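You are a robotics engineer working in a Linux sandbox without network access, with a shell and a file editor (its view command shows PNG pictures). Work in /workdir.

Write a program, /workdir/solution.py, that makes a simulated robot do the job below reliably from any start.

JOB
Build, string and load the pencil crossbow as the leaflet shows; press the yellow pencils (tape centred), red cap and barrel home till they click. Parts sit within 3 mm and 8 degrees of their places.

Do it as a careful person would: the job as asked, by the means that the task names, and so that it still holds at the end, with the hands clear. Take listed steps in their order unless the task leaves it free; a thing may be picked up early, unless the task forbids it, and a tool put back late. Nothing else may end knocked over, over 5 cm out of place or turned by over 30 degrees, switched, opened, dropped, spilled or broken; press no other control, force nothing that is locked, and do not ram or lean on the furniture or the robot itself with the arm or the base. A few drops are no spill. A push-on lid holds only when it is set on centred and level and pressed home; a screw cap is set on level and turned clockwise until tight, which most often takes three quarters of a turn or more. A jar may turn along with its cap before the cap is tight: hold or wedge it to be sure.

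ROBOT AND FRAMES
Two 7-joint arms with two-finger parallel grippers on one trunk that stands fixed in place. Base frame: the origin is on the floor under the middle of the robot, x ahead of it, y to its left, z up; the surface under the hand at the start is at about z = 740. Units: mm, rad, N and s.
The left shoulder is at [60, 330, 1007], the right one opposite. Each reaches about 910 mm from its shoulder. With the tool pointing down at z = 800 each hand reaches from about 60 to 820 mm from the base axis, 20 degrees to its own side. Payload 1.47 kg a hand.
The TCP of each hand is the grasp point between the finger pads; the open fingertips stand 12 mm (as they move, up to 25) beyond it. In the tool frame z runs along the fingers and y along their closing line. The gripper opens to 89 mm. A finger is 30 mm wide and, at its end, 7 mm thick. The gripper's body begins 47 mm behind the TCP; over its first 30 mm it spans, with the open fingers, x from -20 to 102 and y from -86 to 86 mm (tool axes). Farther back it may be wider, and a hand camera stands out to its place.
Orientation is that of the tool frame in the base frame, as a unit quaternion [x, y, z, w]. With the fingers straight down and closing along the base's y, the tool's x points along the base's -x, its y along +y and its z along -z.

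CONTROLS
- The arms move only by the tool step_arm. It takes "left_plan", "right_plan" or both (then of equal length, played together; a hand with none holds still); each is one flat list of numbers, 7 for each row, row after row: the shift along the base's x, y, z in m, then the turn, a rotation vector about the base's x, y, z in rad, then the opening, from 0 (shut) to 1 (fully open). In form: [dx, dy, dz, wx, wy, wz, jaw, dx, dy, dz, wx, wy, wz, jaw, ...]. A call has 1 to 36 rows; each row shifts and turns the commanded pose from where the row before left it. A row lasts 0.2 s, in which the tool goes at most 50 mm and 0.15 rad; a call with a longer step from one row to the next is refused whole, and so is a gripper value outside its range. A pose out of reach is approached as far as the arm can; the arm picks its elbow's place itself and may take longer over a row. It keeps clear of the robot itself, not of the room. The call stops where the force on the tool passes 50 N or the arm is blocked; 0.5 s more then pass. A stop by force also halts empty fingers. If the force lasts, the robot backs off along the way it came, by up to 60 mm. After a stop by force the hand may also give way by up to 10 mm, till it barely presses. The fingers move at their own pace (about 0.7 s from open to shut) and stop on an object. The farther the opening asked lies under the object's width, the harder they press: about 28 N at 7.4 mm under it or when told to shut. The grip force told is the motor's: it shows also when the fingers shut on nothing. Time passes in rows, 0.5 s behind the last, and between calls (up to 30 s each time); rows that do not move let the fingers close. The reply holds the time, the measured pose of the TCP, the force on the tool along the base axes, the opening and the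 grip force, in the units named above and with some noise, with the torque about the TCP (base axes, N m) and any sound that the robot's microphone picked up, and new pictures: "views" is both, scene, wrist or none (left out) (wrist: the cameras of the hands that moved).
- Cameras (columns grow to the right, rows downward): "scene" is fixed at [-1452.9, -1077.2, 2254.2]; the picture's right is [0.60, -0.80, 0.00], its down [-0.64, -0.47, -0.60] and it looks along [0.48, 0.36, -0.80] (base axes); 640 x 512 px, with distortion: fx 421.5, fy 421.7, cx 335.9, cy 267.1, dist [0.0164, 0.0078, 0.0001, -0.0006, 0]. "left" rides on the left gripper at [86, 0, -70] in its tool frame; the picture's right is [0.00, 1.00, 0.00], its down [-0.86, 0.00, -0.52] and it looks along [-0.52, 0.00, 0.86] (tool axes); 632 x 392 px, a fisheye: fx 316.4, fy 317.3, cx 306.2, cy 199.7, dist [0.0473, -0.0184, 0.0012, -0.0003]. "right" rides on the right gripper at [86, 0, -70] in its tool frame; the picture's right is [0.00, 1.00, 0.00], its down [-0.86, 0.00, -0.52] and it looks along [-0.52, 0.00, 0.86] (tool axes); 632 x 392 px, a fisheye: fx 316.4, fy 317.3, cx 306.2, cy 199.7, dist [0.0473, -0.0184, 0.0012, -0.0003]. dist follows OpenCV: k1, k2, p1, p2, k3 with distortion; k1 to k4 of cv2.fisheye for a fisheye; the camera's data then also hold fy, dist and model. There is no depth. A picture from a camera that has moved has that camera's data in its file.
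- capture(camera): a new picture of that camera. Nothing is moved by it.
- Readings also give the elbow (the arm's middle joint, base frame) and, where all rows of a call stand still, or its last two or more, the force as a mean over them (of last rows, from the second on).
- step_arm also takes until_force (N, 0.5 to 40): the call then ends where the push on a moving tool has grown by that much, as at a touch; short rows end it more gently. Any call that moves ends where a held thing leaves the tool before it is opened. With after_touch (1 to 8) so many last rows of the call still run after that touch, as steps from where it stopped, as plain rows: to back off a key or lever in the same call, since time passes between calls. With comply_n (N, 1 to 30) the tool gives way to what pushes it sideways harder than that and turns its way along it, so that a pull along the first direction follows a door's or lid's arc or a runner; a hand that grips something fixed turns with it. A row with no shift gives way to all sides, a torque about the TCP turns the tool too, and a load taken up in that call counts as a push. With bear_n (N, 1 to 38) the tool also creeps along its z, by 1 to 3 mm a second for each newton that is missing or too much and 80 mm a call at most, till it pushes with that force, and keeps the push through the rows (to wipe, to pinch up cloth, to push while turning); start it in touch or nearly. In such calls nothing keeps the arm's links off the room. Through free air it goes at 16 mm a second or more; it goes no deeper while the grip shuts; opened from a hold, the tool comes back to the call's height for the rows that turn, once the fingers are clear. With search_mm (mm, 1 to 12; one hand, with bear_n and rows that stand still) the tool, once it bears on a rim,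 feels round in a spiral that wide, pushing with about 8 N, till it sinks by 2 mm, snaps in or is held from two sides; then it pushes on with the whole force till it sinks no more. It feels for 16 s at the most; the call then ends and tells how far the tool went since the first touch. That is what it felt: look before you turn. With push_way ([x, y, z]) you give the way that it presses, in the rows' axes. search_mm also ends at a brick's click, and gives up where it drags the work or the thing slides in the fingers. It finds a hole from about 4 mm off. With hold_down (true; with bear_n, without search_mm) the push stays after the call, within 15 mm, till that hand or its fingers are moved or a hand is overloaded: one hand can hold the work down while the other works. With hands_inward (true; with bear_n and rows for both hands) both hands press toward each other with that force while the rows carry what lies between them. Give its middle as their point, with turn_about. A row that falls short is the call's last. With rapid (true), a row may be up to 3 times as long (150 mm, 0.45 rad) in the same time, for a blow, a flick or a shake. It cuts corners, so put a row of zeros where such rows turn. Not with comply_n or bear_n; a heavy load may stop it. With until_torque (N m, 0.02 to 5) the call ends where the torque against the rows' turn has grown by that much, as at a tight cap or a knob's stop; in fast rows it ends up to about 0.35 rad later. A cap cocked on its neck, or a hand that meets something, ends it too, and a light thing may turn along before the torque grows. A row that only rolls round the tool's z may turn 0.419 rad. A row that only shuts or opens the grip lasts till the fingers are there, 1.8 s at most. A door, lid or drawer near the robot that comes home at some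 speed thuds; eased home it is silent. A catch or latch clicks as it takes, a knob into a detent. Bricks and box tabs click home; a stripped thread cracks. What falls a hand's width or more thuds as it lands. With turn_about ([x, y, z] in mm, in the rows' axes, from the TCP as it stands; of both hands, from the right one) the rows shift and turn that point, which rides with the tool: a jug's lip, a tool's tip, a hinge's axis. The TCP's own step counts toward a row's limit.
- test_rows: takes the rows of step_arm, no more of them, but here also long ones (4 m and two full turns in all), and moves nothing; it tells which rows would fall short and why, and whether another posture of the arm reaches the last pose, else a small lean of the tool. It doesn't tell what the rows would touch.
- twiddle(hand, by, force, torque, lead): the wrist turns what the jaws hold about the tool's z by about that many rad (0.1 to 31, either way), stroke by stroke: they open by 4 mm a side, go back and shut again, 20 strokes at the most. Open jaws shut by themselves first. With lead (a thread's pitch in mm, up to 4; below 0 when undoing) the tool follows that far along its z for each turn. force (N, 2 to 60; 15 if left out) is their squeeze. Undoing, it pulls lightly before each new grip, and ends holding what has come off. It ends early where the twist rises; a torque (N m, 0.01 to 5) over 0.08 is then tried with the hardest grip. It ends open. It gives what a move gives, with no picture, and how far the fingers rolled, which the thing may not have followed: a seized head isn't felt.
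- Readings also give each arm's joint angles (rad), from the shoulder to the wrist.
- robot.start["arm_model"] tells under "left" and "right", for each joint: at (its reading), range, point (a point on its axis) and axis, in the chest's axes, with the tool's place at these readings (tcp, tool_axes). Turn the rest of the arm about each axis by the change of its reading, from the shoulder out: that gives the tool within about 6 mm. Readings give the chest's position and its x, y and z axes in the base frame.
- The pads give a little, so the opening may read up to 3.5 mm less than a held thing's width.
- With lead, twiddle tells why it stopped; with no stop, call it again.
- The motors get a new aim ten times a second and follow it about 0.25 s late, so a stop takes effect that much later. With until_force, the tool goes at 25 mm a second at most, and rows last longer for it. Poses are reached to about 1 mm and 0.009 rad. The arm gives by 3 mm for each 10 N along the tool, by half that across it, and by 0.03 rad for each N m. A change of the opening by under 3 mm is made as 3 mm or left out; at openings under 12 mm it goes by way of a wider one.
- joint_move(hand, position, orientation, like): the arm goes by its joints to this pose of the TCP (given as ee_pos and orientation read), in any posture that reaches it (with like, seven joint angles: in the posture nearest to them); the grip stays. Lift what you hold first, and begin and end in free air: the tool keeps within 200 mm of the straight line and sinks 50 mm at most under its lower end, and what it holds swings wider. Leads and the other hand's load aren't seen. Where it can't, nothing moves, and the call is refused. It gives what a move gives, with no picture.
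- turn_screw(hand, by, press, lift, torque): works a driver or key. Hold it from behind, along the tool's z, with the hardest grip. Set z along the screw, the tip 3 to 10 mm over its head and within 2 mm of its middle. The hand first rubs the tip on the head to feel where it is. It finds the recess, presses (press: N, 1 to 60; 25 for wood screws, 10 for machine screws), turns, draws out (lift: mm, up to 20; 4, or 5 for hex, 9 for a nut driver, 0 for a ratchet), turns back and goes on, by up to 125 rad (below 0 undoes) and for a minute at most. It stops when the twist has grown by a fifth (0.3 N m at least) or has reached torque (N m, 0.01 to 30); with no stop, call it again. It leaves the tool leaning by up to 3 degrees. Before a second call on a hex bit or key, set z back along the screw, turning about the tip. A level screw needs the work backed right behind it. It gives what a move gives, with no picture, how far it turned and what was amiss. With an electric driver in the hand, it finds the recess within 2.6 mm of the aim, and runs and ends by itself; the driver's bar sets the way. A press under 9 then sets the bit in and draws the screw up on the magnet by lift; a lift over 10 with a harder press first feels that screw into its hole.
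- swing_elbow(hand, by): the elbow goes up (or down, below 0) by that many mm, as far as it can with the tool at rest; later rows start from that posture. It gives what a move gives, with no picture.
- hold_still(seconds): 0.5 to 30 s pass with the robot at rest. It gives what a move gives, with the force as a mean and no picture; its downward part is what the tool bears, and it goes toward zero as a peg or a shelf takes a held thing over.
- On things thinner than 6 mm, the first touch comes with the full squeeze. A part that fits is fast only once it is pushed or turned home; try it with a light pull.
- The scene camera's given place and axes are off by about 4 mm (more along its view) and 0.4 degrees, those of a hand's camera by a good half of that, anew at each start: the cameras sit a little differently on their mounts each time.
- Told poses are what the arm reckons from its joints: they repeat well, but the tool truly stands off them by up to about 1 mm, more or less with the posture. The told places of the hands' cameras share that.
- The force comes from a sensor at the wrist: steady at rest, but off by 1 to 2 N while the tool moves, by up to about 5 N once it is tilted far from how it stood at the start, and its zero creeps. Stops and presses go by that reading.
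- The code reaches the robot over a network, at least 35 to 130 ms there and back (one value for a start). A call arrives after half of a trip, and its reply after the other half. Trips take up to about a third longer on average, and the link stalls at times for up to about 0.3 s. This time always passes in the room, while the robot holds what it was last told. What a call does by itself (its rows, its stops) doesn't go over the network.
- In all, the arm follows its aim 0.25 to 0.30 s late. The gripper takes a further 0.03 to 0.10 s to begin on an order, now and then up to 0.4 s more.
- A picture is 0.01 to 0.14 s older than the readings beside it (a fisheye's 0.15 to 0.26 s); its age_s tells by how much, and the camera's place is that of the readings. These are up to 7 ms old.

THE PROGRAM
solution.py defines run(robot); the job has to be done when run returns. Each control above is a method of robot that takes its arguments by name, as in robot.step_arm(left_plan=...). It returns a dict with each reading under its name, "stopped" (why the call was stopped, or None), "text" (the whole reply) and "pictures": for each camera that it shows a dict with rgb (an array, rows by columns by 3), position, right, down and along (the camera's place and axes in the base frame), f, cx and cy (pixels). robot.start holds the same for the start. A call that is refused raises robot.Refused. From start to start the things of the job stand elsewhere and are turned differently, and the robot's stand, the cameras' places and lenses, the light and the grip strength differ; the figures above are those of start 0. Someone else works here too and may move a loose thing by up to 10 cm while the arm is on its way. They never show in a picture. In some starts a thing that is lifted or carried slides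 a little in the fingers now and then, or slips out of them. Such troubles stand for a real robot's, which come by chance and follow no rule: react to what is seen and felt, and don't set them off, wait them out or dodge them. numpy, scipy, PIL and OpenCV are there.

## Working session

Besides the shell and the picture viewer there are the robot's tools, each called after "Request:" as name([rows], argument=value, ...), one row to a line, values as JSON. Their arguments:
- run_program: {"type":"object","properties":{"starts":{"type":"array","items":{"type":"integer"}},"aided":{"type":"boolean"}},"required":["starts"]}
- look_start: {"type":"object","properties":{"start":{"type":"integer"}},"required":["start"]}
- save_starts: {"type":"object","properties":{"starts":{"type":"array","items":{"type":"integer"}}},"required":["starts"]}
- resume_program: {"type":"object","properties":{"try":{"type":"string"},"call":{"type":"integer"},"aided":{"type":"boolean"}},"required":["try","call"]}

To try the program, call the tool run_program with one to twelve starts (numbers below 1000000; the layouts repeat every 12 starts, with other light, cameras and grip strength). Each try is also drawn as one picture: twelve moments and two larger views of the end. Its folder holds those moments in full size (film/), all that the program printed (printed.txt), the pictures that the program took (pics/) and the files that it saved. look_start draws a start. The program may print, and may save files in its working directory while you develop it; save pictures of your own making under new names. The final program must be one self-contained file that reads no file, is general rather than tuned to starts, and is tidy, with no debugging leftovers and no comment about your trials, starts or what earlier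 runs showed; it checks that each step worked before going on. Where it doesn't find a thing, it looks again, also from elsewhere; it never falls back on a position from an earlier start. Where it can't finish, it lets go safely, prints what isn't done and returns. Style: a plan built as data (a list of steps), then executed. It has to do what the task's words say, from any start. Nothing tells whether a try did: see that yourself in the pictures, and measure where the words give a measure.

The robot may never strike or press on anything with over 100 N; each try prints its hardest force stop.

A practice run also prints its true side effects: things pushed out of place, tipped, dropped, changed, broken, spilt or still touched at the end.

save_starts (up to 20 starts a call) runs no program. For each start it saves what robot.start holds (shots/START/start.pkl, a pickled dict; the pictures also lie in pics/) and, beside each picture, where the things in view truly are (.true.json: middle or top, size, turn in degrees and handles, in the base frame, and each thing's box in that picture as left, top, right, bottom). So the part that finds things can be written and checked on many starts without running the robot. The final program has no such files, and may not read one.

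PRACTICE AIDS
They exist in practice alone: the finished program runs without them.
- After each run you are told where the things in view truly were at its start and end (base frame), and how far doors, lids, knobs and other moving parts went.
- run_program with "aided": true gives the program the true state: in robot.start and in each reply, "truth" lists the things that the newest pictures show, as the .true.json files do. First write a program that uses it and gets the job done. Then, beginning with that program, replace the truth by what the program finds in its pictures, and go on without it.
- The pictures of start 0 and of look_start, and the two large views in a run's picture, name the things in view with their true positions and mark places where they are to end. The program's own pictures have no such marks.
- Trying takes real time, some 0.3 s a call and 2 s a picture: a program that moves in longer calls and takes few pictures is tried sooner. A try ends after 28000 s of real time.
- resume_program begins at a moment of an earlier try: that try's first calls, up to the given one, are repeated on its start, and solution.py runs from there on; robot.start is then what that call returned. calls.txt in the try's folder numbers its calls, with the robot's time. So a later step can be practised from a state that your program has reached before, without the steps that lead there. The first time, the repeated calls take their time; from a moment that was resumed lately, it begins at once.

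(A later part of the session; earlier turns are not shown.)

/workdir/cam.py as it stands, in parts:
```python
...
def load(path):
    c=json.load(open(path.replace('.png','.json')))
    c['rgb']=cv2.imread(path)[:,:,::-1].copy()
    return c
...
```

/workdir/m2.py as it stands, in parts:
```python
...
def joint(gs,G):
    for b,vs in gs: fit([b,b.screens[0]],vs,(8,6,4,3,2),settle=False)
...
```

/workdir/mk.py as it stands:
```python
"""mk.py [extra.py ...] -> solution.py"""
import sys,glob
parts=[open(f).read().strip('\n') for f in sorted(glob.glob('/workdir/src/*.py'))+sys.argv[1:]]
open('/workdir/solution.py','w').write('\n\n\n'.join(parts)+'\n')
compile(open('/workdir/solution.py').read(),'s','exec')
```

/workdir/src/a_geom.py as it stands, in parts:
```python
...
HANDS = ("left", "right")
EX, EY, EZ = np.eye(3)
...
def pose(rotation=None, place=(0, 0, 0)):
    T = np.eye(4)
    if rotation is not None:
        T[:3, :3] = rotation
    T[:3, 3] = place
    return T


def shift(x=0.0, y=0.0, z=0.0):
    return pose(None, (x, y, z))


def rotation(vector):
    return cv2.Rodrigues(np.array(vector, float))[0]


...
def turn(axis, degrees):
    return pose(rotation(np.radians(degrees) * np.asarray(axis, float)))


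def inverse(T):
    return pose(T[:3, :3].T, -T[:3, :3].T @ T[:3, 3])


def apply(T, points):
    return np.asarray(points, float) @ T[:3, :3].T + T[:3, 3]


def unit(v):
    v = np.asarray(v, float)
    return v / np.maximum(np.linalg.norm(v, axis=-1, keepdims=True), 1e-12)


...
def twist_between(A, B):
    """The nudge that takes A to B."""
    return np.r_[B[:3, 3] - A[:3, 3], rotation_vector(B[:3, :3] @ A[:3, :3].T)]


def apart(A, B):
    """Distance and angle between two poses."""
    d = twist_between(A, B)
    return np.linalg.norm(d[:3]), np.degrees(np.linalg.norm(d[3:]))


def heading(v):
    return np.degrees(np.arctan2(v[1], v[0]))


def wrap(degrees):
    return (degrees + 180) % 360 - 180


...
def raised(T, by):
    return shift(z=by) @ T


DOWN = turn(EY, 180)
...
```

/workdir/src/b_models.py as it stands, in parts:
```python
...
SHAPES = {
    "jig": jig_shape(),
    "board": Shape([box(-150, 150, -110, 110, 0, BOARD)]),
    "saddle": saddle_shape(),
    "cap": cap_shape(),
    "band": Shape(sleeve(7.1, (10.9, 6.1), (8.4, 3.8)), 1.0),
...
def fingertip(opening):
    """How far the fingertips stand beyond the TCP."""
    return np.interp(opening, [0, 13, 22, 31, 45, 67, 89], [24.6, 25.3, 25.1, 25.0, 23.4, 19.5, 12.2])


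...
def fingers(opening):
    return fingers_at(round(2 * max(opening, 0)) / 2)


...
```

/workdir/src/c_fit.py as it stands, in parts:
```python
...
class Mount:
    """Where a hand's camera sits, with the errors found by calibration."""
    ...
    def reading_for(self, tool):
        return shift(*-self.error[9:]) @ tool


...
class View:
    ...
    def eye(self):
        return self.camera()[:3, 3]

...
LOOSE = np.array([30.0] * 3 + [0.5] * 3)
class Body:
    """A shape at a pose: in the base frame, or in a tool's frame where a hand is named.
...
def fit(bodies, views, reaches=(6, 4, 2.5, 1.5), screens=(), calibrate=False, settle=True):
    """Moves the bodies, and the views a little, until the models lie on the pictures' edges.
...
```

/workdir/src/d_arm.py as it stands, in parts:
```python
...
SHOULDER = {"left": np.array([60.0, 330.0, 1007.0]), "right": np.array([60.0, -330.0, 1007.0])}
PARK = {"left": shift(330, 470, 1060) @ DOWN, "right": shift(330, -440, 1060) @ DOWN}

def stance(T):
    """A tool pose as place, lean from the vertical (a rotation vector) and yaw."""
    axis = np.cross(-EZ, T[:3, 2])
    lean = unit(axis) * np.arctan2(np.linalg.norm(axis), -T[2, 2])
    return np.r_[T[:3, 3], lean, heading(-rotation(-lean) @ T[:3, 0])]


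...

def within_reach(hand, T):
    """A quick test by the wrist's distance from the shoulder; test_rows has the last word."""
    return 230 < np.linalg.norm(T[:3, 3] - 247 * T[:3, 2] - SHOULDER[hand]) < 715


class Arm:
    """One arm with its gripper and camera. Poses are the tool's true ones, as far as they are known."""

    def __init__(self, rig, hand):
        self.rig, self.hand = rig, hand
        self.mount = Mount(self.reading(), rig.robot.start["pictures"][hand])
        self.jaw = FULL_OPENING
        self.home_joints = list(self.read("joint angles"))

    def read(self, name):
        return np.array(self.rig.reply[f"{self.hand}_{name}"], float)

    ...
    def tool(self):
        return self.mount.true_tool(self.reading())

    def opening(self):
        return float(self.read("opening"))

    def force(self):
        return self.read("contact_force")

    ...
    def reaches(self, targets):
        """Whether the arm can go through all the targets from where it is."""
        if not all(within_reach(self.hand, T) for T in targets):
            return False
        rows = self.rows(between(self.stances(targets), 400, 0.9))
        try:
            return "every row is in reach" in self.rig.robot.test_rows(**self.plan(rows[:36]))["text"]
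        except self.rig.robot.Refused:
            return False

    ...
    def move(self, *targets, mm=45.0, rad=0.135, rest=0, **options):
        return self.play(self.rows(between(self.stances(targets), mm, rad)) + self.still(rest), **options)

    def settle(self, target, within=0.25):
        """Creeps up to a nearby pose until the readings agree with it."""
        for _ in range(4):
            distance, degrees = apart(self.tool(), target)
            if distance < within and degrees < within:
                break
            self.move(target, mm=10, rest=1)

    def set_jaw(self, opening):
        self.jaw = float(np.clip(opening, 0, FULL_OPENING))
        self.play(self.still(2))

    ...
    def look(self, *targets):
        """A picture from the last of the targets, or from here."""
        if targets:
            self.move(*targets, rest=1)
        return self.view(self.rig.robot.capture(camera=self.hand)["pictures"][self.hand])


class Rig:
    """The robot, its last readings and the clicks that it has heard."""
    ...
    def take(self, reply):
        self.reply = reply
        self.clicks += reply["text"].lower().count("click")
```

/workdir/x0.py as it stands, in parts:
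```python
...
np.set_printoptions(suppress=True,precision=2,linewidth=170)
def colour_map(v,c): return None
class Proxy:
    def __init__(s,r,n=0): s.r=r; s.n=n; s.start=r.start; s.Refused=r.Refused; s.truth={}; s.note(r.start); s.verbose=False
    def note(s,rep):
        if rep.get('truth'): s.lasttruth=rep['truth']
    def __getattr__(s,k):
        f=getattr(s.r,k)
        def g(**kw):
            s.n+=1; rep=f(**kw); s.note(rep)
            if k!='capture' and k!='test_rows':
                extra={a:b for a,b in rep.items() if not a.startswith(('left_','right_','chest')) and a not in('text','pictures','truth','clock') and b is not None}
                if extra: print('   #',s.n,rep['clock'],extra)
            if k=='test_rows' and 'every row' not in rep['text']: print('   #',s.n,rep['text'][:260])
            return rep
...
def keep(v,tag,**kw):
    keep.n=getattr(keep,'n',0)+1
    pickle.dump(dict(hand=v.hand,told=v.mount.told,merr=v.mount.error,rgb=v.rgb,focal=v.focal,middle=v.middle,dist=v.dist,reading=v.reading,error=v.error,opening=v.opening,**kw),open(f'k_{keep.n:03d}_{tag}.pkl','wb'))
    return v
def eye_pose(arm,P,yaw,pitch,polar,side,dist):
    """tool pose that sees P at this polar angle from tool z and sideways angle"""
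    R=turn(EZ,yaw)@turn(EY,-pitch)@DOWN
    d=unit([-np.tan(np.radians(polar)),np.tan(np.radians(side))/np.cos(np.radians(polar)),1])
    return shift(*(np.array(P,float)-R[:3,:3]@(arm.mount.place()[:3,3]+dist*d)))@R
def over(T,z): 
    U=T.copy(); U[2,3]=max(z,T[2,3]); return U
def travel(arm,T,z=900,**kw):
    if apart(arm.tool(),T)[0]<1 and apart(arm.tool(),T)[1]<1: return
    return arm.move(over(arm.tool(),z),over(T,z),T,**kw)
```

View /workdir/v/a.png

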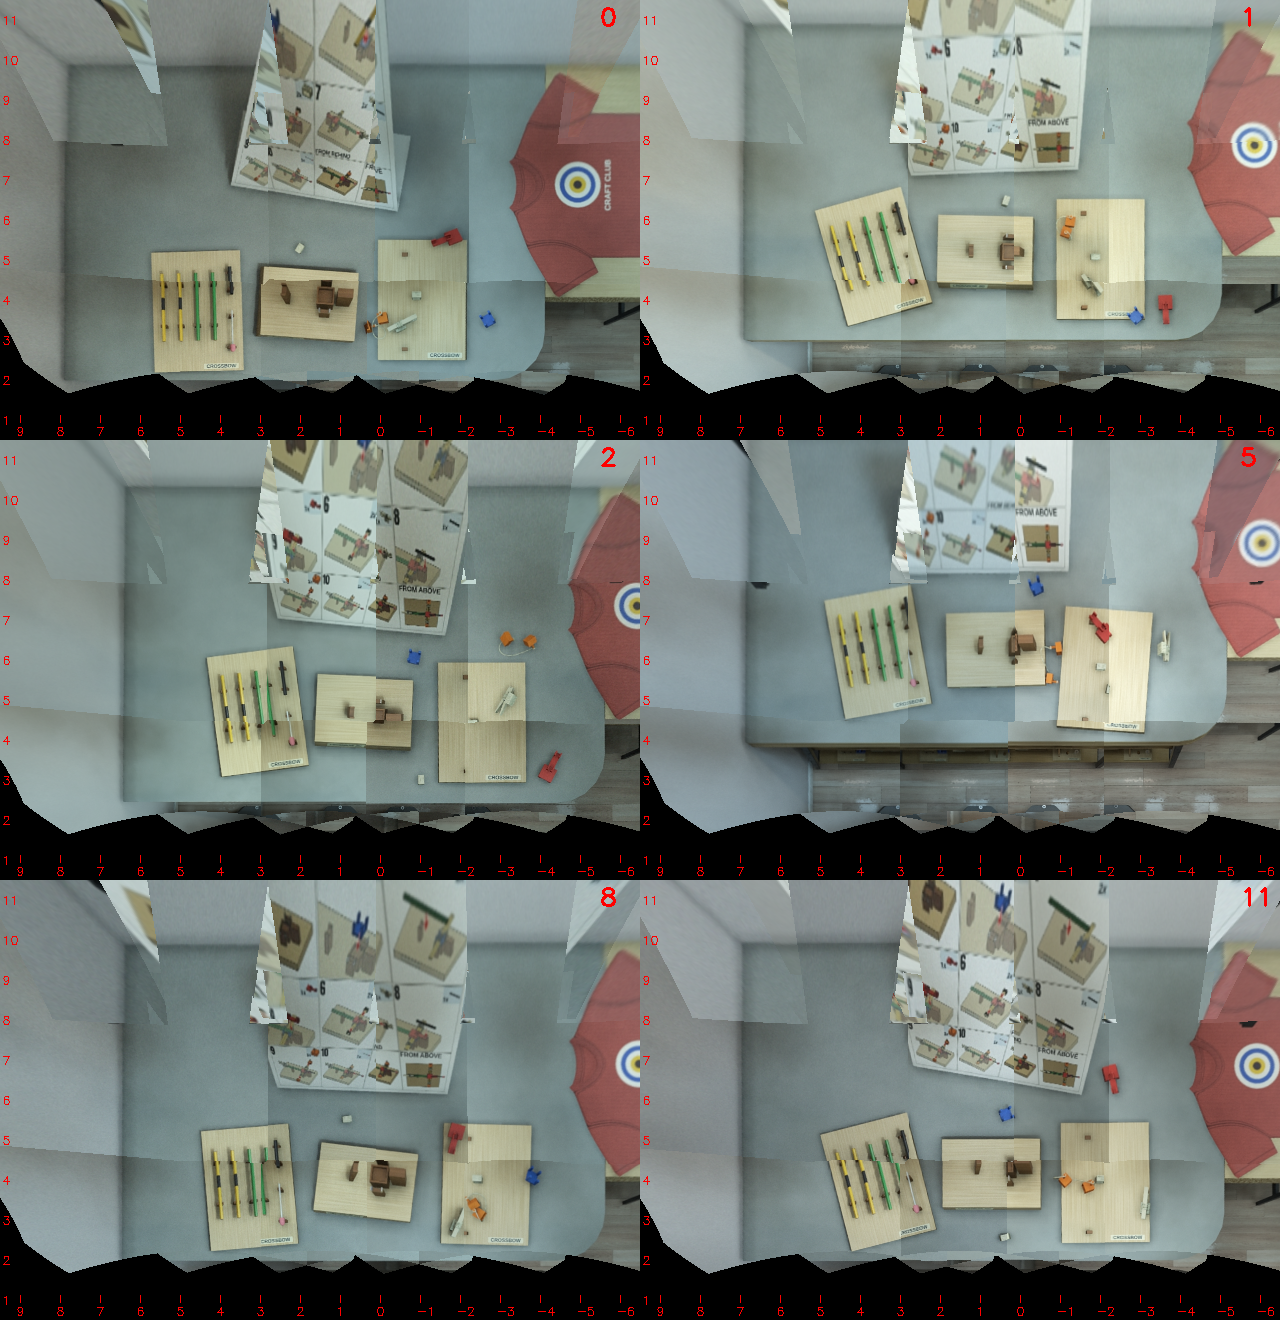

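```bash
cd /workdir; cat > kin.py <<'E'
class Chain:
    """An arm's joints, for choosing postures with the elbow up and room left in the last joint."""

    def __init__(self, start, hand):
        model = start["arm_model"][hand]
        chest = pose(np.array(start["chest axes"], float).T, start["chest position"])
        self.at, self.range = np.array(model["at"]), np.array(model["range"])
        self.points, self.axes = apply(chest, model["point"]), unit(np.array(model["axis"]) @ chest[:3, :3].T)
        self.tool = chest @ pose(Rotation.from_matrix(np.array(model["tool_axes"]).T).as_matrix(), model["tcp"])

    def forward(self, joints):
        """The tool's pose, and the joints' points and axes."""
        T, points, axes = np.eye(4), [], []
        for point, axis, change in zip(self.points, self.axes, joints - self.at):
            points.append(apply(T, point))
            axes.append(T[:3, :3] @ axis)
            R = rotation(axis * change)
            T = T @ pose(R, point - R @ point)
        return T @ self.tool, np.array(points), np.array(axes)

    def solve(self, target, seed):
        """The joints near the seed that give the target with the upper arm's roll unchanged, or None."""
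        joints, free = np.array(seed, float), [0, 1, 3, 4, 5, 6]
        for _ in range(40):
            T, points, axes = self.forward(joints)
            miss = twist_between(T, target) * [1, 1, 1, 300, 300, 300]
            if np.linalg.norm(miss) < 0.5:
                joints[6] = np.radians(wrap(np.degrees(joints[6])))
                return joints
            J = np.hstack([np.cross(axes, T[:3, 3] - points), 300 * axes])[free].T
            step = np.linalg.solve(J.T @ J + 30 * np.eye(6), J.T @ miss)
            joints[free] += step / max(1, np.abs(step).max() / 0.5)
        return None
E
cat > q.py <<'E'
from dev import *
exec(open('kin.py').read())
st=pickle.load(open('shots/8/start.pkl','rb'))
for h in HANDS:
    c=Chain(st,h); sg=1 if h=='left' else -1
    for p in [(330,330,1060),(300,330,790),(450,50,820),(700,0,800),(260,0,770),(620,440,790),(380,550,790),(720,-20,800)]:
        p=np.array(p)*[1,sg,1]
        for yaw in (180,90):
            t=time.time()
            q=c.solve(shift(*p)@turn(EZ,yaw*sg)@DOWN,[0,0,0,1.5,0,1.2,0])
            print(h,p,yaw,q,None if q is None else (c.forward(q)[1][3],np.linalg.norm(c.forward(q)[1][4]-SHOULDER[h]).round()),round(time.time()-t,4))
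E
python q.py
```

```text
left [ 330  330 1060] 180 [ 0.   -0.72  0.    2.39  0.    1.48 -0.  ] (array([ -94.56,  330.  , 1261.41]), np.float64(357.0)) 0.0015
left [ 330  330 1060] 90 [ 0.   -0.72  0.    2.39  0.    1.48 -1.57] (array([ -94.25,  329.97, 1261.6 ]), np.float64(357.0)) 0.0016
left [300 330 790] 180 [ 0.   -0.43  0.    3.05  0.    0.52 -0.  ] (array([ -13.49,  330.02, 1295.45]), np.float64(167.0)) 0.0015
left [300 330 790] 90 [ 0.   -0.43  0.    3.05  0.    0.52 -1.57] (array([ -13.61,  330.  , 1295.42]), np.float64(167.0)) 0.0017
left [450  50 820] 180 [0.62 0.25 0.   2.19 0.   0.7  0.62] (array([ 160.16,  258.07, 1277.9 ]), np.float64(408.0)) 0.0015
left [450  50 820] 90 [ 0.62  0.25  0.    2.19  0.    0.7  -0.95] (array([ 160.22,  258.07, 1277.88]), np.float64(408.0)) 0.0015
left [700   0 800] 180 [0.48 1.21 0.   0.62 0.   1.31 0.48] (array([ 320.31,  195.77, 1059.93]), np.float64(645.0)) 0.0017
left [700   0 800] 90 [ 0.48  1.22  0.    0.62  0.    1.31 -1.1 ] (array([ 320.34,  195.8 , 1059.86]), np.float64(645.0)) 0.0017
left [260   0 770] 180 [1.03 0.13 0.   2.56 0.   0.45 1.03] (array([ 106.61,  253.03, 1290.72]), np.float64(310.0)) 0.0017
left [260   0 770] 90 [ 1.03  0.13  0.    2.56  0.    0.45 -0.55] (array([ 106.63,  253.05, 1290.73]), np.float64(310.0)) 0.0016
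left [620 440 790] 180 [-0.19  0.56  0.    1.81  0.    0.77 -0.19] (array([ 256.01,  368.53, 1227.66]), np.float64(495.0)) 0.0013
left [620 440 790] 90 [-0.19  0.56  0.    1.81  0.    0.77 -1.77] (array([ 255.97,  368.53, 1227.69]), np.float64(495.0)) 0.0014
left [380 550 790] 180 [-0.6   0.08  0.    2.54 -0.    0.52 -0.6 ] (array([ 121.25,  372.16, 1295.22]), np.float64(314.0)) 0.0018
left [380 550 790] 90 [-0.6   0.08  0.    2.54  0.    0.52 -2.18] (array([ 121.3 ,  372.17, 1295.21]), np.float64(314.0)) 0.0017
left [720 -20 800] 180 None None 0.008
left [720 -20 800] 90 None None 0.008
right [ 330 -330 1060] 180 [-0.   -0.72  0.    2.39 -0.    1.48  0.  ] (array([ -94.51, -330.03, 1261.32]), np.float64(357.0)) 0.001
right [ 330 -330 1060] 90 [-0.   -0.72  0.    2.39 -0.    1.48 -1.57] (array([ -94.3 , -330.01, 1261.45]), np.float64(357.0)) 0.0015
right [ 300 -330  790] 180 [-0.   -0.43  0.    3.05 -0.    0.52  0.  ] (array([ -13.47, -330.01, 1295.43]), np.float64(167.0)) 0.0014
right [ 300 -330  790] 90 [-0.   -0.43  0.    3.05 -0.    0.52 -1.57] (array([ -13.72, -330.  , 1295.36]), np.float64(167.0)) 0.0017
right [450 -50 820] 180 [ 0.62  0.25  0.    2.19 -0.    0.7   0.62] (array([ 160.33, -258.09, 1277.99]), np.float64(408.0)) 0.0015
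right [450 -50 820] 90 [ 0.62  0.25  0.    2.19 -0.    0.7  -0.95] (array([ 160.34, -258.09, 1277.99]), np.float64(408.0)) 0.0014
right [700   0 800] 180 [ 0.48  1.21  0.    0.62 -0.    1.31  0.48] (array([ 320.42, -195.75, 1060.95]), np.float64(645.0)) 0.0016
right [700   0 800] 90 [ 0.48  1.21  0.    0.62 -0.    1.31 -1.09] (array([ 320.39, -195.78, 1061.18]), np.float64(645.0)) 0.0016
right [260   0 770] 180 [ 1.03  0.13  0.    2.56 -0.    0.45  1.03] (array([ 106.83, -253.03, 1290.78]), np.float64(310.0)) 0.0017
right [260   0 770] 90 [ 1.03  0.13  0.    2.56 -0.    0.45 -0.54] (array([ 106.83, -253.05, 1290.79]), np.float64(310.0)) 0.0016
right [ 620 -440  790] 180 [-0.19  0.56  0.    1.81 -0.    0.77 -0.19] (array([ 256.16, -368.49, 1227.8 ]), np.float64(496.0)) 0.0012
right [ 620 -440  790] 90 [-0.19  0.56  0.    1.81  0.    0.77 -1.77] (array([ 256.06, -368.47, 1227.89]), np.float64(495.0)) 0.0014
right [ 380 -550  790] 180 [-0.6   0.07  0.    2.55 -0.    0.52 -0.6 ] (array([ 121.4 , -372.1 , 1295.28]), np.float64(314.0)) 0.0014
right [ 380 -550  790] 90 [-0.6   0.07  0.    2.55  0.    0.52 -2.18] (array([ 121.39, -372.07, 1295.29]), np.float64(314.0)) 0.0017
right [720  20 800] 180 None None 0.0081
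right [720  20 800] 90 None None 0.0082
```

```bash
cd /workdir; python - <<'E'
s=open('x0.py').read()
s=s.replace("def colour_map(v,c): return None\n","""def colour_map(v,c): return None
_log=[]
def log(*a):
    if not _log: _log.append(open('log.txt','a'))
    print(*a,file=_log[0],flush=True)
""")
s=s.replace("if not a.startswith(('left_','right_','chest'))","if not a.startswith(('left_','right_','chest','stopped in','stops so')) and 'joints allow' not in a").replace("print('   #'","log('   #'")
open('x0.py','w').write(s)
E
cat > x1.py <<'E'
def run(robot):
    t0=time.time()
    robot=Proxy(robot); rig=Rig(robot); L,R=rig.arms['left'],rig.arms['right']
    C={h:Chain(robot.start,h) for h in HANDS}
    def st(a,T,tag):
        q=C[a.hand].solve(T,[0,0,0,1.5,0,1.2,0])
        log(tag,a.hand,stance(T)[[0,1,2,6]],'err',np.round(apart(a.tool(),T),1),'q',a.read('joint angles'),'planar',q,'elbow',a.read('elbow'),rig.reply['clock'])
    def jm(a,T):
        q=C[a.hand].solve(T,[0,0,0,1.5,0,1.2,0])
        try:
            rig.take(robot.joint_move(hand=a.hand,position=T[:3,3].tolist(),orientation=Rotation.from_matrix(T[:3,:3]).as_quat().tolist(),like=q.tolist()))
        except robot.Refused as e: log('refused',e)
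        st(a,T,'jm')
    def mv(a,T):
        if a.reaches([T]): a.move(T)
        st(a,T,'mv')
    for a,sg in((R,-1),(L,1)): jm(a,shift(350,330*sg,1060)@turn(EZ,90*sg)@DOWN)
    for a,sg in((L,1),(R,-1)):
        P=lambda x,y,z,yaw,pitch=0: shift(x,y*sg,z)@turn(EY,-pitch)@turn(EZ,yaw*sg)@DOWN
        for p in [(350,330,900,90),(350,330,900,180),(300,330,830,180),(280,260,830,180),(380,420,830,180),(450,50,850,180),(450,50,850,90),(450,50,850,0),(260,0,830,0),(260,0,830,90),(450,50,850,270),(450,50,850,180,30),(450,50,850,180,-30),(500,100,850,90,45),(450,50,900,180),(350,330,1060,90),(350,330,900,30),(350,330,1060,90)]:
            mv(a,P(*p))
        jm(a,P(450,50,900,180)); jm(a,P(350,330,1060,90))
    log('real',time.time()-t0,'sim',rig.reply['clock'],'calls',robot.n)
E
sed -i 's/return 230 < np/return 100 < np/' src/d_arm.py
python mk.py kin.py x0.py x1.py
```

```text
(no output)
```

Request:
run_program(starts=[3])

```text
start 3: the program ran to its end; ended at 115 s after 78 calls; force stops 0; side effects: none; picture: runs/009_start3/film.png
truly, at the start (base frame, mm): crossbow jig middle [531.0, 130.0, 774.0], turned -76.0 degrees; stock pencil middle [494.0, 421.0, 765.0], turned 2.0 degrees; stock pencil middle [495.0, 381.0, 765.0], turned 2.0 degrees; cross saddle middle [690.0, -257.0, 750.0], turned 95.0 degrees; wound band middle [610.0, -324.0, 746.0], turned 137.0 degrees; wound band middle [498.0, -127.0, 755.0], turned -92.0 degrees; banded clothes peg middle [350.0, -219.0, 763.0], turned -49.0 degrees; string tip middle [523.0, -112.0, 763.0], turned 56.0 degrees; string tip middle [587.0, -170.0, 757.0], turned 18.0 degrees; eraser-tipped dart middle [430.0, 339.0, 766.0], turned -178.0 degrees; taped pencil middle [491.0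, 501.0, 765.0], turned -88.0 degrees; taped pencil middle [492.0, 461.0, 765.0], turned -88.0 degrees; cross cap middle [577.0, -67.0, 757.0], turned -91.0 degrees; short barrel middle [556.0, 342.0, 765.0], turned 2.0 degrees; clip board middle [493.0, -142.0, 750.0], turned -92.0 degrees; bowstring middle [544.0, -155.0, 753.0]
truly, at the end (base frame, mm): crossbow jig middle [531.0, 130.0, 774.0], turned -76.0 degrees; stock pencil middle [494.0, 421.0, 765.0], turned 2.0 degrees; stock pencil middle [495.0, 381.0, 765.0], turned 2.0 degrees; cross saddle middle [690.0, -257.0, 750.0], turned 95.0 degrees; wound band middle [610.0, -324.0, 746.0], turned 137.0 degrees; wound band middle [498.0, -127.0, 755.0], turned -92.0 degrees; banded clothes peg middle [350.0, -219.0, 763.0], turned -49.0 degrees; string tip middle [523.0, -112.0, 763.0], turned 56.0 degrees; string tip middle [587.0, -170.0, 757.0], turned 18.0 degrees; eraser-tipped dart middle [430.0, 339.0, 766.0], turned -178.0 degrees; taped pencil middle [491.0, 501.0, 765.0], turned -88.0 degrees; taped pencil middle [492.0, 461.0, 765.0], turned -88.0 degrees; cross cap middle [577.0, -67.0, 757.0], turned -91.0 degrees; short barrel middle [556.0, 342.0, 765.0], turned 2.0 degrees; pencil board middle [484.0, 420.0, 753.0], turned -88.0 degrees; clip board middle [493.0, -142.0, 750.0], turned -92.0 degrees
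```

```bash
cd /workdir; cat runs/009*/log.txt | cut -c1-330
```

```text
jm right [ 350. -330. 1060.  -90.] err [0.3 0.1] q [ 0.02 -0.65 -0.02  2.34 -0.01  1.45 -1.56] planar [-0.   -0.65  0.    2.34  0.    1.45 -1.57] elbow [ -75. -334. 1272.] 2.4
jm left [ 350.  330. 1060.   90.] err [0.5 0.3] q [ 0.02 -0.65 -0.02  2.34 -0.01  1.45 -1.56] planar [ 0.   -0.65  0.    2.34  0.    1.45 -1.57] elbow [ -75.  334. 1272.] 4.8
mv left [350. 330. 900.  90.] err [1.1 0.4] q [ 0.04 -0.55 -0.03  2.75 -0.03  0.94 -1.54] planar [ 0.   -0.55  0.    2.75  0.    0.95 -1.57] elbow [ -48.8  336.1 1284. ] 6.3
mv left [350. 330. 900. 180.] err [1.6 0.3] q [-0.28 -0.58  0.28  2.74  0.18  0.96 -0.15] planar [ 0.   -0.55  0.    2.75  0.    0.95  0.  ] elbow [ -49.  284. 1280.] 9.3
mv left [300. 330. 830. 180.] err [1.  0.3] q [-0.22 -0.62  0.28  3.01  0.24  0.75 -0.17] planar [ 0.   -0.61  0.    3.01  0.    0.74  0.  ] elbow [ -63.6  286.8 1274. ] 10.3
mv left [280. 260. 830. 180.] err [1.2 0.6] q [-0.04 -0.7   0.45  3.02  0.39  0.81  0.03] planar [ 0.31 -0.66  0.    3.04 -0.    0.76  0.31] elbow [ -91.8  302.  1261. ] 11.4
mv left [380. 420. 830. 180.] err [0.4 0.6] q [-0.44 -0.21  0.17  2.71  0.07  0.65 -0.34] planar [-0.27 -0.21  0.    2.71 -0.    0.64 -0.27] elbow [  54.   316.9 1304.1] 13.2
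mv left [450.  50. 850. 180.] err [0.5 0.3] q [ 0.01  0.24  0.63  2.16 -0.2   0.8   0.77] planar [ 0.62  0.19  0.    2.16 -0.    0.78  0.62] elbow [ 170.   298.1 1281.9] 15.7
mv left [450.  50. 850.  90.] err [0.6 0.1] q [-0.23  0.3   0.89  2.15 -0.31  0.82 -0.72] planar [ 0.62  0.19  0.    2.16 -0.    0.78 -0.95] elbow [ 184.1  318.  1277. ] 18.7
mv left [450.  50. 850.   0.] err [0.8 0.4] q [-0.51  0.48  1.2   2.14 -0.58  0.9  -2.1 ] planar [ 0.62  0.19  0.    2.16  0.    0.78 -2.52] elbow [ 216.9  361.  1258.1] 21.8
mv left [260.   0. 830.   0.] err [0.4 0.3] q [-0.68  0.27  1.69  2.51 -0.42  0.71 -1.8 ] planar [ 1.03 -0.04  0.    2.53  0.    0.65 -2.12] elbow [ 149.9  334.9 1290.9] 23.4
mv left [260.   0. 830.  90.] err [0.6 0.4] q [-0.91  0.12  1.92  2.53 -0.17  0.66 -0.42] planar [ 1.03 -0.04  0.    2.53 -0.    0.65 -0.55] elbow [ 108.9  312.  1300. ] 26.5
mv left [450.  50. 850. -90.] err [2.3 0.4] q [-1.33 -0.59  1.85  2.12  0.7   0.98  1.69] planar [ 0.62  0.19  0.    2.16 -0.    0.78  2.19] elbow [  68.1  149.  1242.8] 31.9
mv left [450.  50. 850. 180.] err [1.5 0.2] q [-1.   -0.45  1.77  2.53  0.25  0.16  0.64] planar [ 0.65  0.07  0.    2.45 -1.02  0.36  1.57] elbow [  28.8  187.9 1266.8] 35.4
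mv left [450.  50. 850. 180.] err [0.9 0.4] q [-2.04 -0.68  2.36  1.63  0.62  1.58  0.14] planar [0.5  0.53 0.   1.66 0.25 1.43 0.41] elbow [ 187.8  155.9 1212. ] 37.7
mv left [500. 100. 850.  90.] err [1.4 0.4] q [-1.21 -0.64  1.74  2.62 -0.41 -0.27 -0.35] planar [ 0.52  0.11  0.    2.42 -1.83  0.37  0.66] elbow [  44.8  142.2 1236.9] 41.6
mv left [450.  50. 900. 180.] err [0.6 0.2] q [-1.34 -0.32  1.89  2.09  0.37  0.98  0.35] planar [0.62 0.11 0.   2.11 0.   0.92 0.62] elbow [  83.9  213.2 1280.2] 45.4
mv left [ 350.  330. 1060.   90.] err [1.5 0.1] q [-1.72  1.19  2.4   2.27 -0.71  1.86 -0.72] planar [ 0.   -0.65  0.    2.34  0.    1.45 -1.57] elbow [  56.9  589.9 1153.1] 48.5
mv left [350. 330. 900.  30.] err [1.  0.2] q [-1.68  1.58  2.07  2.62 -1.13  1.83 -1.62] planar [ 0.   -0.55  0.    2.75  0.    0.95 -2.62] elbow [  75.   625.9 1029.9] 50.7
mv left [ 350.  330. 1060.   90.] err [0.2 0.4] q [-1.73  1.18  2.41  2.27 -0.71  1.85 -0.72] planar [ 0.   -0.65  0.    2.34  0.    1.45 -1.57] elbow [  54.9  588.3 1156. ] 53.0
jm left [450.  50. 900. 180.] err [0.6 0.4] q [ 0.57  0.11  0.05  2.1  -0.    0.93  0.62] planar [0.62 0.11 0.   2.11 0.   0.92 0.62] elbow [ 129.8  281.9 1292.1] 56.5
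jm left [ 350.  330. 1060.   90.] err [0.6 0.4] q [ 0.02 -0.65 -0.02  2.35 -0.01  1.44 -1.56] planar [ 0.   -0.65  0.    2.34  0.    1.45 -1.57] elbow [ -77.   333.9 1270.9] 59.8
mv right [ 350. -330.  900.  -90.] err [0.5 0.3] q [ 0.04 -0.55 -0.04  2.74 -0.03  0.95 -1.55] planar [-0.   -0.55  0.    2.75  0.    0.95 -1.57] elbow [ -49.2 -337.  1284.1] 61.2
mv right [ 350. -330.  900. -180.] err [0.3 0.3] q [-0.28 -0.57  0.28  2.75  0.18  0.96 -0.14] planar [-0.   -0.55  0.    2.75  0.    0.95 -0.  ] elbow [ -48.  -284.  1280.1] 64.2
mv right [ 300. -330.  830. -180.] err [0.4 0.3] q [-0.22 -0.63  0.28  3.01  0.23  0.76 -0.16] planar [-0.   -0.61  0.    3.01  0.    0.74 -0.  ] elbow [ -65. -287. 1274.] 65.3
mv right [ 280. -260.  830. -180.] err [0.7 0.3] q [-0.04 -0.7   0.45  3.02  0.39  0.81  0.03] planar [ 0.31 -0.66  0.    3.04 -0.    0.76  0.31] elbow [ -90.8 -300.9 1262. ] 66.3
mv right [ 380. -420.  830. -180.] err [0.6 0.4] q [-0.44 -0.22  0.17  2.71  0.07  0.65 -0.33] planar [-0.28 -0.21  0.    2.71  0.    0.64 -0.27] elbow [  53.1 -317.  1303.9] 68.1
mv right [ 450.  -50.  850. -180.] err [1.5 0.3] q [-0.03  0.25  0.68  2.16 -0.22  0.8   0.78] planar [0.62 0.19 0.   2.17 0.   0.78 0.62] elbow [ 173.2 -301.1 1281.1] 70.8
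mv right [450. -50. 850. -90.] err [0.6 0.2] q [-0.23  0.3   0.89  2.15 -0.32  0.82 -0.71] planar [ 0.62  0.19  0.    2.17  0.    0.78 -0.95] elbow [ 185.  -318.1 1277. ] 73.9
mv right [450. -50. 850.   0.] err [0.2 0.1] q [-0.49  0.47  1.19  2.14 -0.57  0.9  -2.11] planar [ 0.62  0.19  0.    2.17  0.    0.78 -2.52] elbow [ 215.8 -358.9 1259. ] 76.9
mv right [260.   0. 830.   0.] err [1.  0.4] q [-0.68  0.28  1.69  2.52 -0.44  0.71 -1.78] planar [ 1.03 -0.04  0.    2.53  0.    0.65 -2.12] elbow [ 150.9 -337.2 1290.1] 78.5
mv right [260.   0. 830. -90.] err [0.8 0.4] q [-0.92  0.12  1.94  2.53 -0.19  0.66 -0.41] planar [ 1.03 -0.04  0.    2.53  0.    0.65 -0.55] elbow [ 110.  -314.1 1300. ] 81.6
mv right [450. -50. 850.  90.] err [0.6 0.3] q [-1.33 -0.57  1.86  2.13  0.68  0.95  1.71] planar [ 0.62  0.19  0.    2.17 -0.    0.78  2.19] elbow [  68.8 -151.1 1244.9] 87.0
mv right [ 450.  -50.  850. -180.] err [0.6 0.2] q [-0.99 -0.42  1.76  2.53  0.19  0.17  0.68] planar [ 0.65  0.07  0.    2.45 -1.02  0.36  1.57] elbow [  33.  -193.1 1269.9] 90.7
mv right [ 450.  -50.  850. -180.] err [0.5 0.4] q [-2.03 -0.68  2.36  1.63  0.61  1.57  0.15] planar [0.5  0.53 0.   1.66 0.25 1.43 0.41] elbow [ 188.1 -155.9 1212. ] 93.1
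mv right [ 500. -100.  850.  -90.] err [0.6 0.5] q [-1.21 -0.63  1.74  2.61 -0.45 -0.25 -0.32] planar [ 0.52  0.11  0.    2.42 -1.83  0.37  0.66] elbow [  43.8 -143.1 1238. ] 96.9
mv right [ 450.  -50.  900. -180.] err [0.9 0.6] q [-1.36 -0.31  1.91  2.1   0.35  0.97  0.36] planar [0.62 0.11 0.   2.11 0.   0.92 0.62] elbow [  86.1 -216.  1281. ] 100.8
mv right [ 350. -330. 1060.  -90.] err [0.9 0.5] q [-1.72  1.18  2.4   2.27 -0.71  1.86 -0.71] planar [-0.   -0.65  0.    2.34  0.    1.45 -1.57] elbow [  56.  -587.9 1155. ] 103.8
mv right [ 350. -330.  900.  -30.] err [1.6 0.4] q [-1.67  1.58  2.07  2.62 -1.13  1.83 -1.62] planar [-0.   -0.55  0.    2.75  0.    0.95 -2.62] elbow [  77.1 -626.2 1030. ] 106.0
mv right [ 350. -330. 1060.  -90.] err [1.4 0.6] q [-1.74  1.18  2.41  2.27 -0.7   1.85 -0.72] planar [-0.   -0.65  0.    2.34  0.    1.45 -1.57] elbow [  52.9 -588.1 1155. ] 108.3
jm right [ 450.  -50.  900. -180.] err [0.2 0.2] q [ 0.57  0.11  0.05  2.11 -0.01  0.92  0.63] planar [0.62 0.11 0.   2.11 0.   0.92 0.62] elbow [ 130.2 -282.  1292. ] 112.0
jm right [ 350. -330. 1060.  -90.] err [0.5 0.3] q [ 0.02 -0.65 -0.02  2.35 -0.01  1.45 -1.56] planar [-0.   -0.65  0.    2.34  0.    1.45 -1.57] elbow [ -76.1 -334.  1272.1] 115.2
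real 68.1105170249939 sim 115.2 calls 78
```

```bash
cd /workdir; python - <<'E'
s=open('src/d_arm.py').read()
a=s.index('def within_reach'); b=s.index('class Arm:')
s=s[:a]+open('kin.py').read()+'\n\n'+s[b:]
s=s.replace('''        if not all(within_reach(self.hand, T) for T in targets):
            return False
''','')
s=s.replace('''        self.home_joints = list(self.read("joint angles"))
''','''        self.chain = Chain(rig.robot.start, hand)
''')
s=s.replace('''PARK = {"left": shift(330, 470, 1060) @ DOWN, "right": shift(330, -440, 1060) @ DOWN}''','''PARK = {"left": shift(350, 360, 1060) @ turn(EZ, 90) @ DOWN, "right": shift(350, -400, 1060) @ turn(EZ, -90) @ DOWN}''')
s=s.replace('''    def settle(self''','''    def posture(self, T):
        """Elbow-up joint angles for a tool pose, or None where it lies at or beyond the arm's limits."""
        offset = T[:3, 3] - 247 * T[:3, 2] - SHOULDER[self.hand]
        if np.linalg.norm(offset) > 730:
            return None
        side = -1 if self.hand == "left" else 1
        joints = self.chain.solve(T, [side * np.radians(heading(offset)), 0.2, 0, 2, 0, 1, 0])
        if joints is None or joints[3] < 0.3 or (np.abs(joints - self.chain.range.mean(1)) > np.ptp(self.chain.range, axis=1) / 2 - 0.1).any():
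            return None
        return joints

    def swing(self, T, joints):
        """Goes to a pose in free air by the joints."""
        told = self.mount.reading_for(T)
        self.rig.take(self.rig.robot.joint_move(
            hand=self.hand, position=told[:3, 3].tolist(), like=joints.tolist(),
            orientation=Rotation.from_matrix(told[:3, :3]).as_quat().tolist()))
        return self.rig.reply["stopped"]

    def settle(self''')
open('src/d_arm.py','w').write(s)
s=open('x0.py').read()
a=s.index('def travel(')
s=s[:a]+'''def travel(arm,T,z=885,**kw):
    if arm.tool()[2,3]<z-5: arm.move(over(arm.tool(),z))
    H=over(T,z); q=arm.posture(H)
    if q is None: log('NO POSTURE',stance(H)); arm.move(H)
    else: arm.swing(H,q)
    if T[2,3]<z: return arm.move(T,**kw)
def tr(robot,*names):
    for t in robot.lasttruth:
        if any(n in t['name'] for n in names): log('      truth',t['name'],t['centre'],t.get('yaw'),t.get('tilt'),{k:v for k,v in t.items() if k not in('name','centre','yaw','tilt','size','box','foot_top_z')})
def checkpoint(robot,rig,S,tag):
    pickle.dump(dict(S=S,err={h:a.mount.error for h,a in rig.arms.items()},told={h:a.mount.told for h,a in rig.arms.items()},jaw={h:a.jaw for h,a in rig.arms.items()},chain={h:vars(a.chain) for h,a in rig.arms.items()},n=robot.n),open(f'cp_{tag}.pkl','wb'))
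    log('CHECKPOINT',tag,'call',robot.n,'clock',rig.reply['clock'])
def restore(robot,f):
    d=pickle.load(open(f,'rb')); rig=Rig.__new__(Rig); rig.robot=robot; rig.reply=robot.start; rig.clicks=0; rig.arms={}; robot.n=d['n']
    for h in HANDS:
        a=Arm.__new__(Arm); a.rig=rig; a.hand=h; a.jaw=d['jaw'][h]; a.mount=Mount.__new__(Mount); a.mount.told=d['told'][h]; a.mount.error=d['err'][h]
        a.chain=Chain.__new__(Chain); vars(a.chain).update(d['chain'][h]); rig.arms[h]=a
    return rig,d['S']
def G_at(p,width,below,yaw=0,pitch=0):
    """tool pose in the part's frame: fingertips `below` under p; camera on +x side for yaw=0"""
    return shift(*p)@turn(EZ,yaw)@turn(EY,pitch)@turn(EX,180)@shift(z=below-fingertip(width))
def rel(A,B):
    d=twist_between(np.eye(4),inverse(A)@B); return np.r_[d[:3],np.degrees(d[3:])]
def bodies(S,*skip): return [Body(SHAPES[k.rstrip('12')],T) for k,T in S.items() if k not in skip]
def inspect_(a,P,S,yaw,specs=((20,-25,150),(20,25,150)),tag='look',pitch=0):
    vs=[]
    for i,(polar,side,dist) in enumerate(specs):
        T=eye_pose(a,P,yaw,pitch,polar,side,dist)
        if i==0: travel(a,T,rest=1); vs.append(a.look())
        else: vs.append(a.look(T))
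        keep(vs[-1],tag,P=P)
    return vs
def pick(a,T,G,width,kind):
    g=T@G; a.jaw=width+11
    travel(a,g@shift(z=-35)); a.set_jaw(width+11); a.move(g@shift(z=-8)); r=a.move(g,mm=4,until_force=4); a.settle(g); a.set_jaw(0)
    log('pick',kind,'opening',a.opening(),'grip',a.read('grip_force'),'force',a.force(),rel(g,a.tool()))
    H=inverse(a.tool())@T; a.move(raised(a.tool(),30),mm=15); return H
def inhand(a,H,kind,S,skip):
    v=keep(a.look(),'hand'+kind,H=H,S=dict(S))
    sp=[3,.4,3,.01,.1,.01]
    b=Body(SHAPES[kind],H,sp,hand=a.hand); j=Body(SHAPES['jig'],S['jig'])
    fit([b,j],[v],(6,4,2.5,1.5),screens=bodies(S,'jig',skip))
    log('inhand',kind,rel(H,b.T),'score',round(b.score,2),round(j.score,2),'view err',v.error[:3],np.degrees(v.error[3:]),'opening',a.opening())
    return b.T,v
def guarded(a,T,force,mm=1.0,ref=None):
    t=a.tool(); r=a.move(T,mm=mm,until_force=force); log('  guarded',force,'->',r and r[:70],'short',rel(T,a.tool()) if ref is None else rel(ref,a.tool()),'F',a.force(),'clicks',a.rig.clicks); return r
'''
open('x0.py','w').write(s)
E
cat > x1.py <<'E'
def run(robot):
    t0=time.time()
    robot=Proxy(robot); rig=Rig(robot); L,R=rig.arms['left'],rig.arms['right']
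    J=shift(391,184,740)@turn(EZ,-94)@shift(45)
    jig=Body(SHAPES['jig'],J,[30,30,.3,.001,.001,.5]); vs=[]
    travel(R,PARK['right'])
    for a,sg in ((L,1),(R,-1)):
        P=apply(J,[-10,0,55]); y0=heading(P-SHOULDER[a.hand])
        for i,(dy,pitch,polar,side,dist) in enumerate([(30,0,20,0,200),(30,25,25,0,170),(90,0,30,20,150),(150,0,35,-15,150),(210,0,35,10,150)]):
            T=eye_pose(a,P,y0+sg*dy,pitch,polar,side,dist)
            if i==0: travel(a,T,rest=1); vs.append(a.look())
            else: vs.append(a.look(T))
            keep(vs[-1],'jig')
        travel(a,PARK[a.hand])
    fs=[Body(fingers(89.3),np.eye(4),[.3,.3,.3,.003,.003,.003],hand=h,colour='black') for h in HANDS]
    fit([jig]+fs,vs,(10,8,6,4,3,2,1.5,1.5),calibrate=True)
    log('jig',rel(J,jig.T),jig.score,[(rel(np.eye(4),f.T),f.score) for f in fs],L.mount.error,R.mount.error,np.std([v.error for v in vs],0))
    J=jig.T; S={'jig':J}
    seeds={'saddle':shift(350,-267,740)@turn(EZ,-61),'yellow1':shift(383,497,764.5)@turn(EZ,2),'yellow2':shift(382,537,764.5)@turn(EZ,2),'green1':shift(385,417,764.5)@turn(EZ,2),'green2':shift(384,457,764.5)@turn(EZ,2),
           'barrel':shift(446,378,765)@turn(EZ,2),'dart':shift(320,375,766)@turn(EZ,-178)@shift(31.5)}
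    v=inspect_(R,[350,-267,750],S,-60); S['saddle']=fit([Body(SHAPES['saddle'],seeds['saddle'],LOOSE)],v).T; log('saddle',rel(seeds['saddle'],S['saddle']))
    G=G_at((0,0,19.5),28,12,yaw=0)
    H=pick(R,S['saddle'],G,28,'saddle')
    goal=J@shift(z=47.7)
    travel(R,raised(goal@inverse(H),25),rest=1); H,_=inhand(R,H,'saddle',S,'saddle')
    T=goal@inverse(H); R.settle(raised(T,8)); guarded(R,raised(T,-2),4,ref=T); R.set_jaw(35); R.move(raised(T,40)); S['saddle']=goal
    v=keep(R.look(),'after'); b=fit([Body(SHAPES['saddle'],goal,LOOSE),Body(SHAPES['jig'],J)],[v]); log('placed',rel(goal,b.T),b.score); tr(robot,'saddle')
    travel(R,PARK['right'])
    v=inspect_(L,[380,440,765],S,180,((25,-20,200),(25,20,200),(42,0,200)))
    bs={k:Body(SHAPES[k.rstrip('12')],T,[30,30,30,.001,.1,.1]) for k,T in seeds.items() if k!='saddle'}
    fit(list(bs.values()),v)
    for k,b in bs.items(): S[k]=b.T; log(k,rel(seeds[k],b.T),round(b.score,2))
    checkpoint(robot,rig,S,'saddle')
    for k,x,below,drop in (('yellow1',4.2,5,0),('yellow2',-4.2,3,6.8)):
        H=pick(L,S[k],G_at((-71,0,0),8,below),8,k)
        goal=J@shift(x,0,56.2)@turn(EZ,90)
        travel(L,raised(goal@inverse(H),25),rest=1); H,_=inhand(L,H,'yellow',S,k)
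        T=goal@inverse(H); L.settle(raised(T,12)); guarded(L,raised(T,drop-1),2,ref=T); keep(L.look(),'low'); L.set_jaw(14); L.move(raised(T,40)); S[k]=goal
        v=inspect_(L,apply(J,[0,0,56]),S,170,tag='after'); b=fit([Body(SHAPES['yellow'],goal,[30,30,30,.001,.1,.1]),Body(SHAPES['jig'],J)],v,screens=bodies(S,'jig',k)); log('placed',rel(goal,b.T),b.score); tr(robot,'taped')
        checkpoint(robot,rig,S,k+'laid')
        T=J@G_at((0,0,59.7),38,0,yaw=180); L.jaw=38; travel(L,raised(T,10)); L.set_jaw(38); L.settle(raised(T,6))
        for f in (2,4,6,8,8): guarded(L,raised(T,-12),f,mm=.6,ref=T)
        L.move(raised(T,40)); L.jaw=89
        v=inspect_(L,apply(J,[0,0,56]),S,170,tag='after'); b=fit([Body(SHAPES['yellow'],goal,[30,30,30,.001,.1,.1]),Body(SHAPES['jig'],J)],v,screens=bodies(S,'jig',k)); log('pressed',rel(goal,b.T),b.score); tr(robot,'taped','jig')
        checkpoint(robot,rig,S,k)
    log('real',time.time()-t0,'sim',rig.reply['clock'],'calls',robot.n)
E
python mk.py x0.py x1.py
```

```text
(no output)
```

Request:
run_program(starts=[0], aided=true)

```text
start 0: the program ran to its end; ended at 204 s after 163 calls; force stops 0; side effects: none; picture: runs/010_start0/film.png
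truly, at the start (base frame, mm): crossbow jig middle [391.0, 184.0, 774.0], turned -94.0 degrees; stock pencil middle [384.0, 457.0, 765.0], turned 2.0 degrees; stock pencil middle [385.0, 417.0, 765.0], turned 2.0 degrees; cross saddle middle [350.0, -267.0, 750.0], turned -61.0 degrees; wound band middle [530.0, 202.0, 746.0], turned -32.0 degrees; wound band middle [405.0, -88.0, 755.0], turned -90.0 degrees; banded clothes peg middle [334.0, -55.0, 763.0], turned 116.0 degrees; string tip middle [333.0, 24.0, 751.0], turned 16.0 degrees; string tip middle [350.0, -7.0, 763.0], turned 101.0 degrees; eraser-tipped dart middle [320.0, 375.0, 766.0], turned -178.0 degrees; taped pencil middle [382.0, 537.0, 765.0], turned -88.0 degrees; taped pencil middle [383.0, 497.0, 765.0], turned -88.0 degrees; cross cap middle [551.0, -160.0, 754.0], turned 111.0 degrees; short barrel middle [446.0, 378.0, 765.0], turned 2.0 degrees; clip board middle [400.0, -103.0, 750.0], turned -90.0 degrees; bowstring middle [327.0, 5.0, 753.0]
truly, at the end (base frame, mm): crossbow jig middle [391.0, 184.0, 774.0], turned -94.0 degrees; stock pencil middle [384.0, 457.0, 765.0], turned 2.0 degrees; stock pencil middle [385.0, 417.0, 765.0], turned 2.0 degrees; cross saddle middle [388.0, 140.0, 798.0], turned -94.0 degrees; wound band middle [530.0, 202.0, 746.0], turned -32.0 degrees; wound band middle [405.0, -88.0, 755.0], turned -90.0 degrees; banded clothes peg middle [334.0, -55.0, 763.0], turned 116.0 degrees; string tip middle [333.0, 24.0, 751.0], turned 16.0 degrees; string tip middle [350.0, -7.0, 763.0], turned 101.0 degrees; eraser-tipped dart middle [320.0, 375.0, 766.0], turned -178.0 degrees; taped pencil middle [388.0, 144.0, 797.0], turned -94.0 degrees; taped pencil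 middle [387.0, 135.0, 797.0], turned -94.0 degrees; cross cap middle [551.0, -160.0, 754.0], turned 111.0 degrees; short barrel middle [446.0, 378.0, 765.0], turned 2.0 degrees; bowstring middle [327.0, 5.0, 753.0]; pencil board middle [374.0, 457.0, 753.0], turned -88.0 degrees
```

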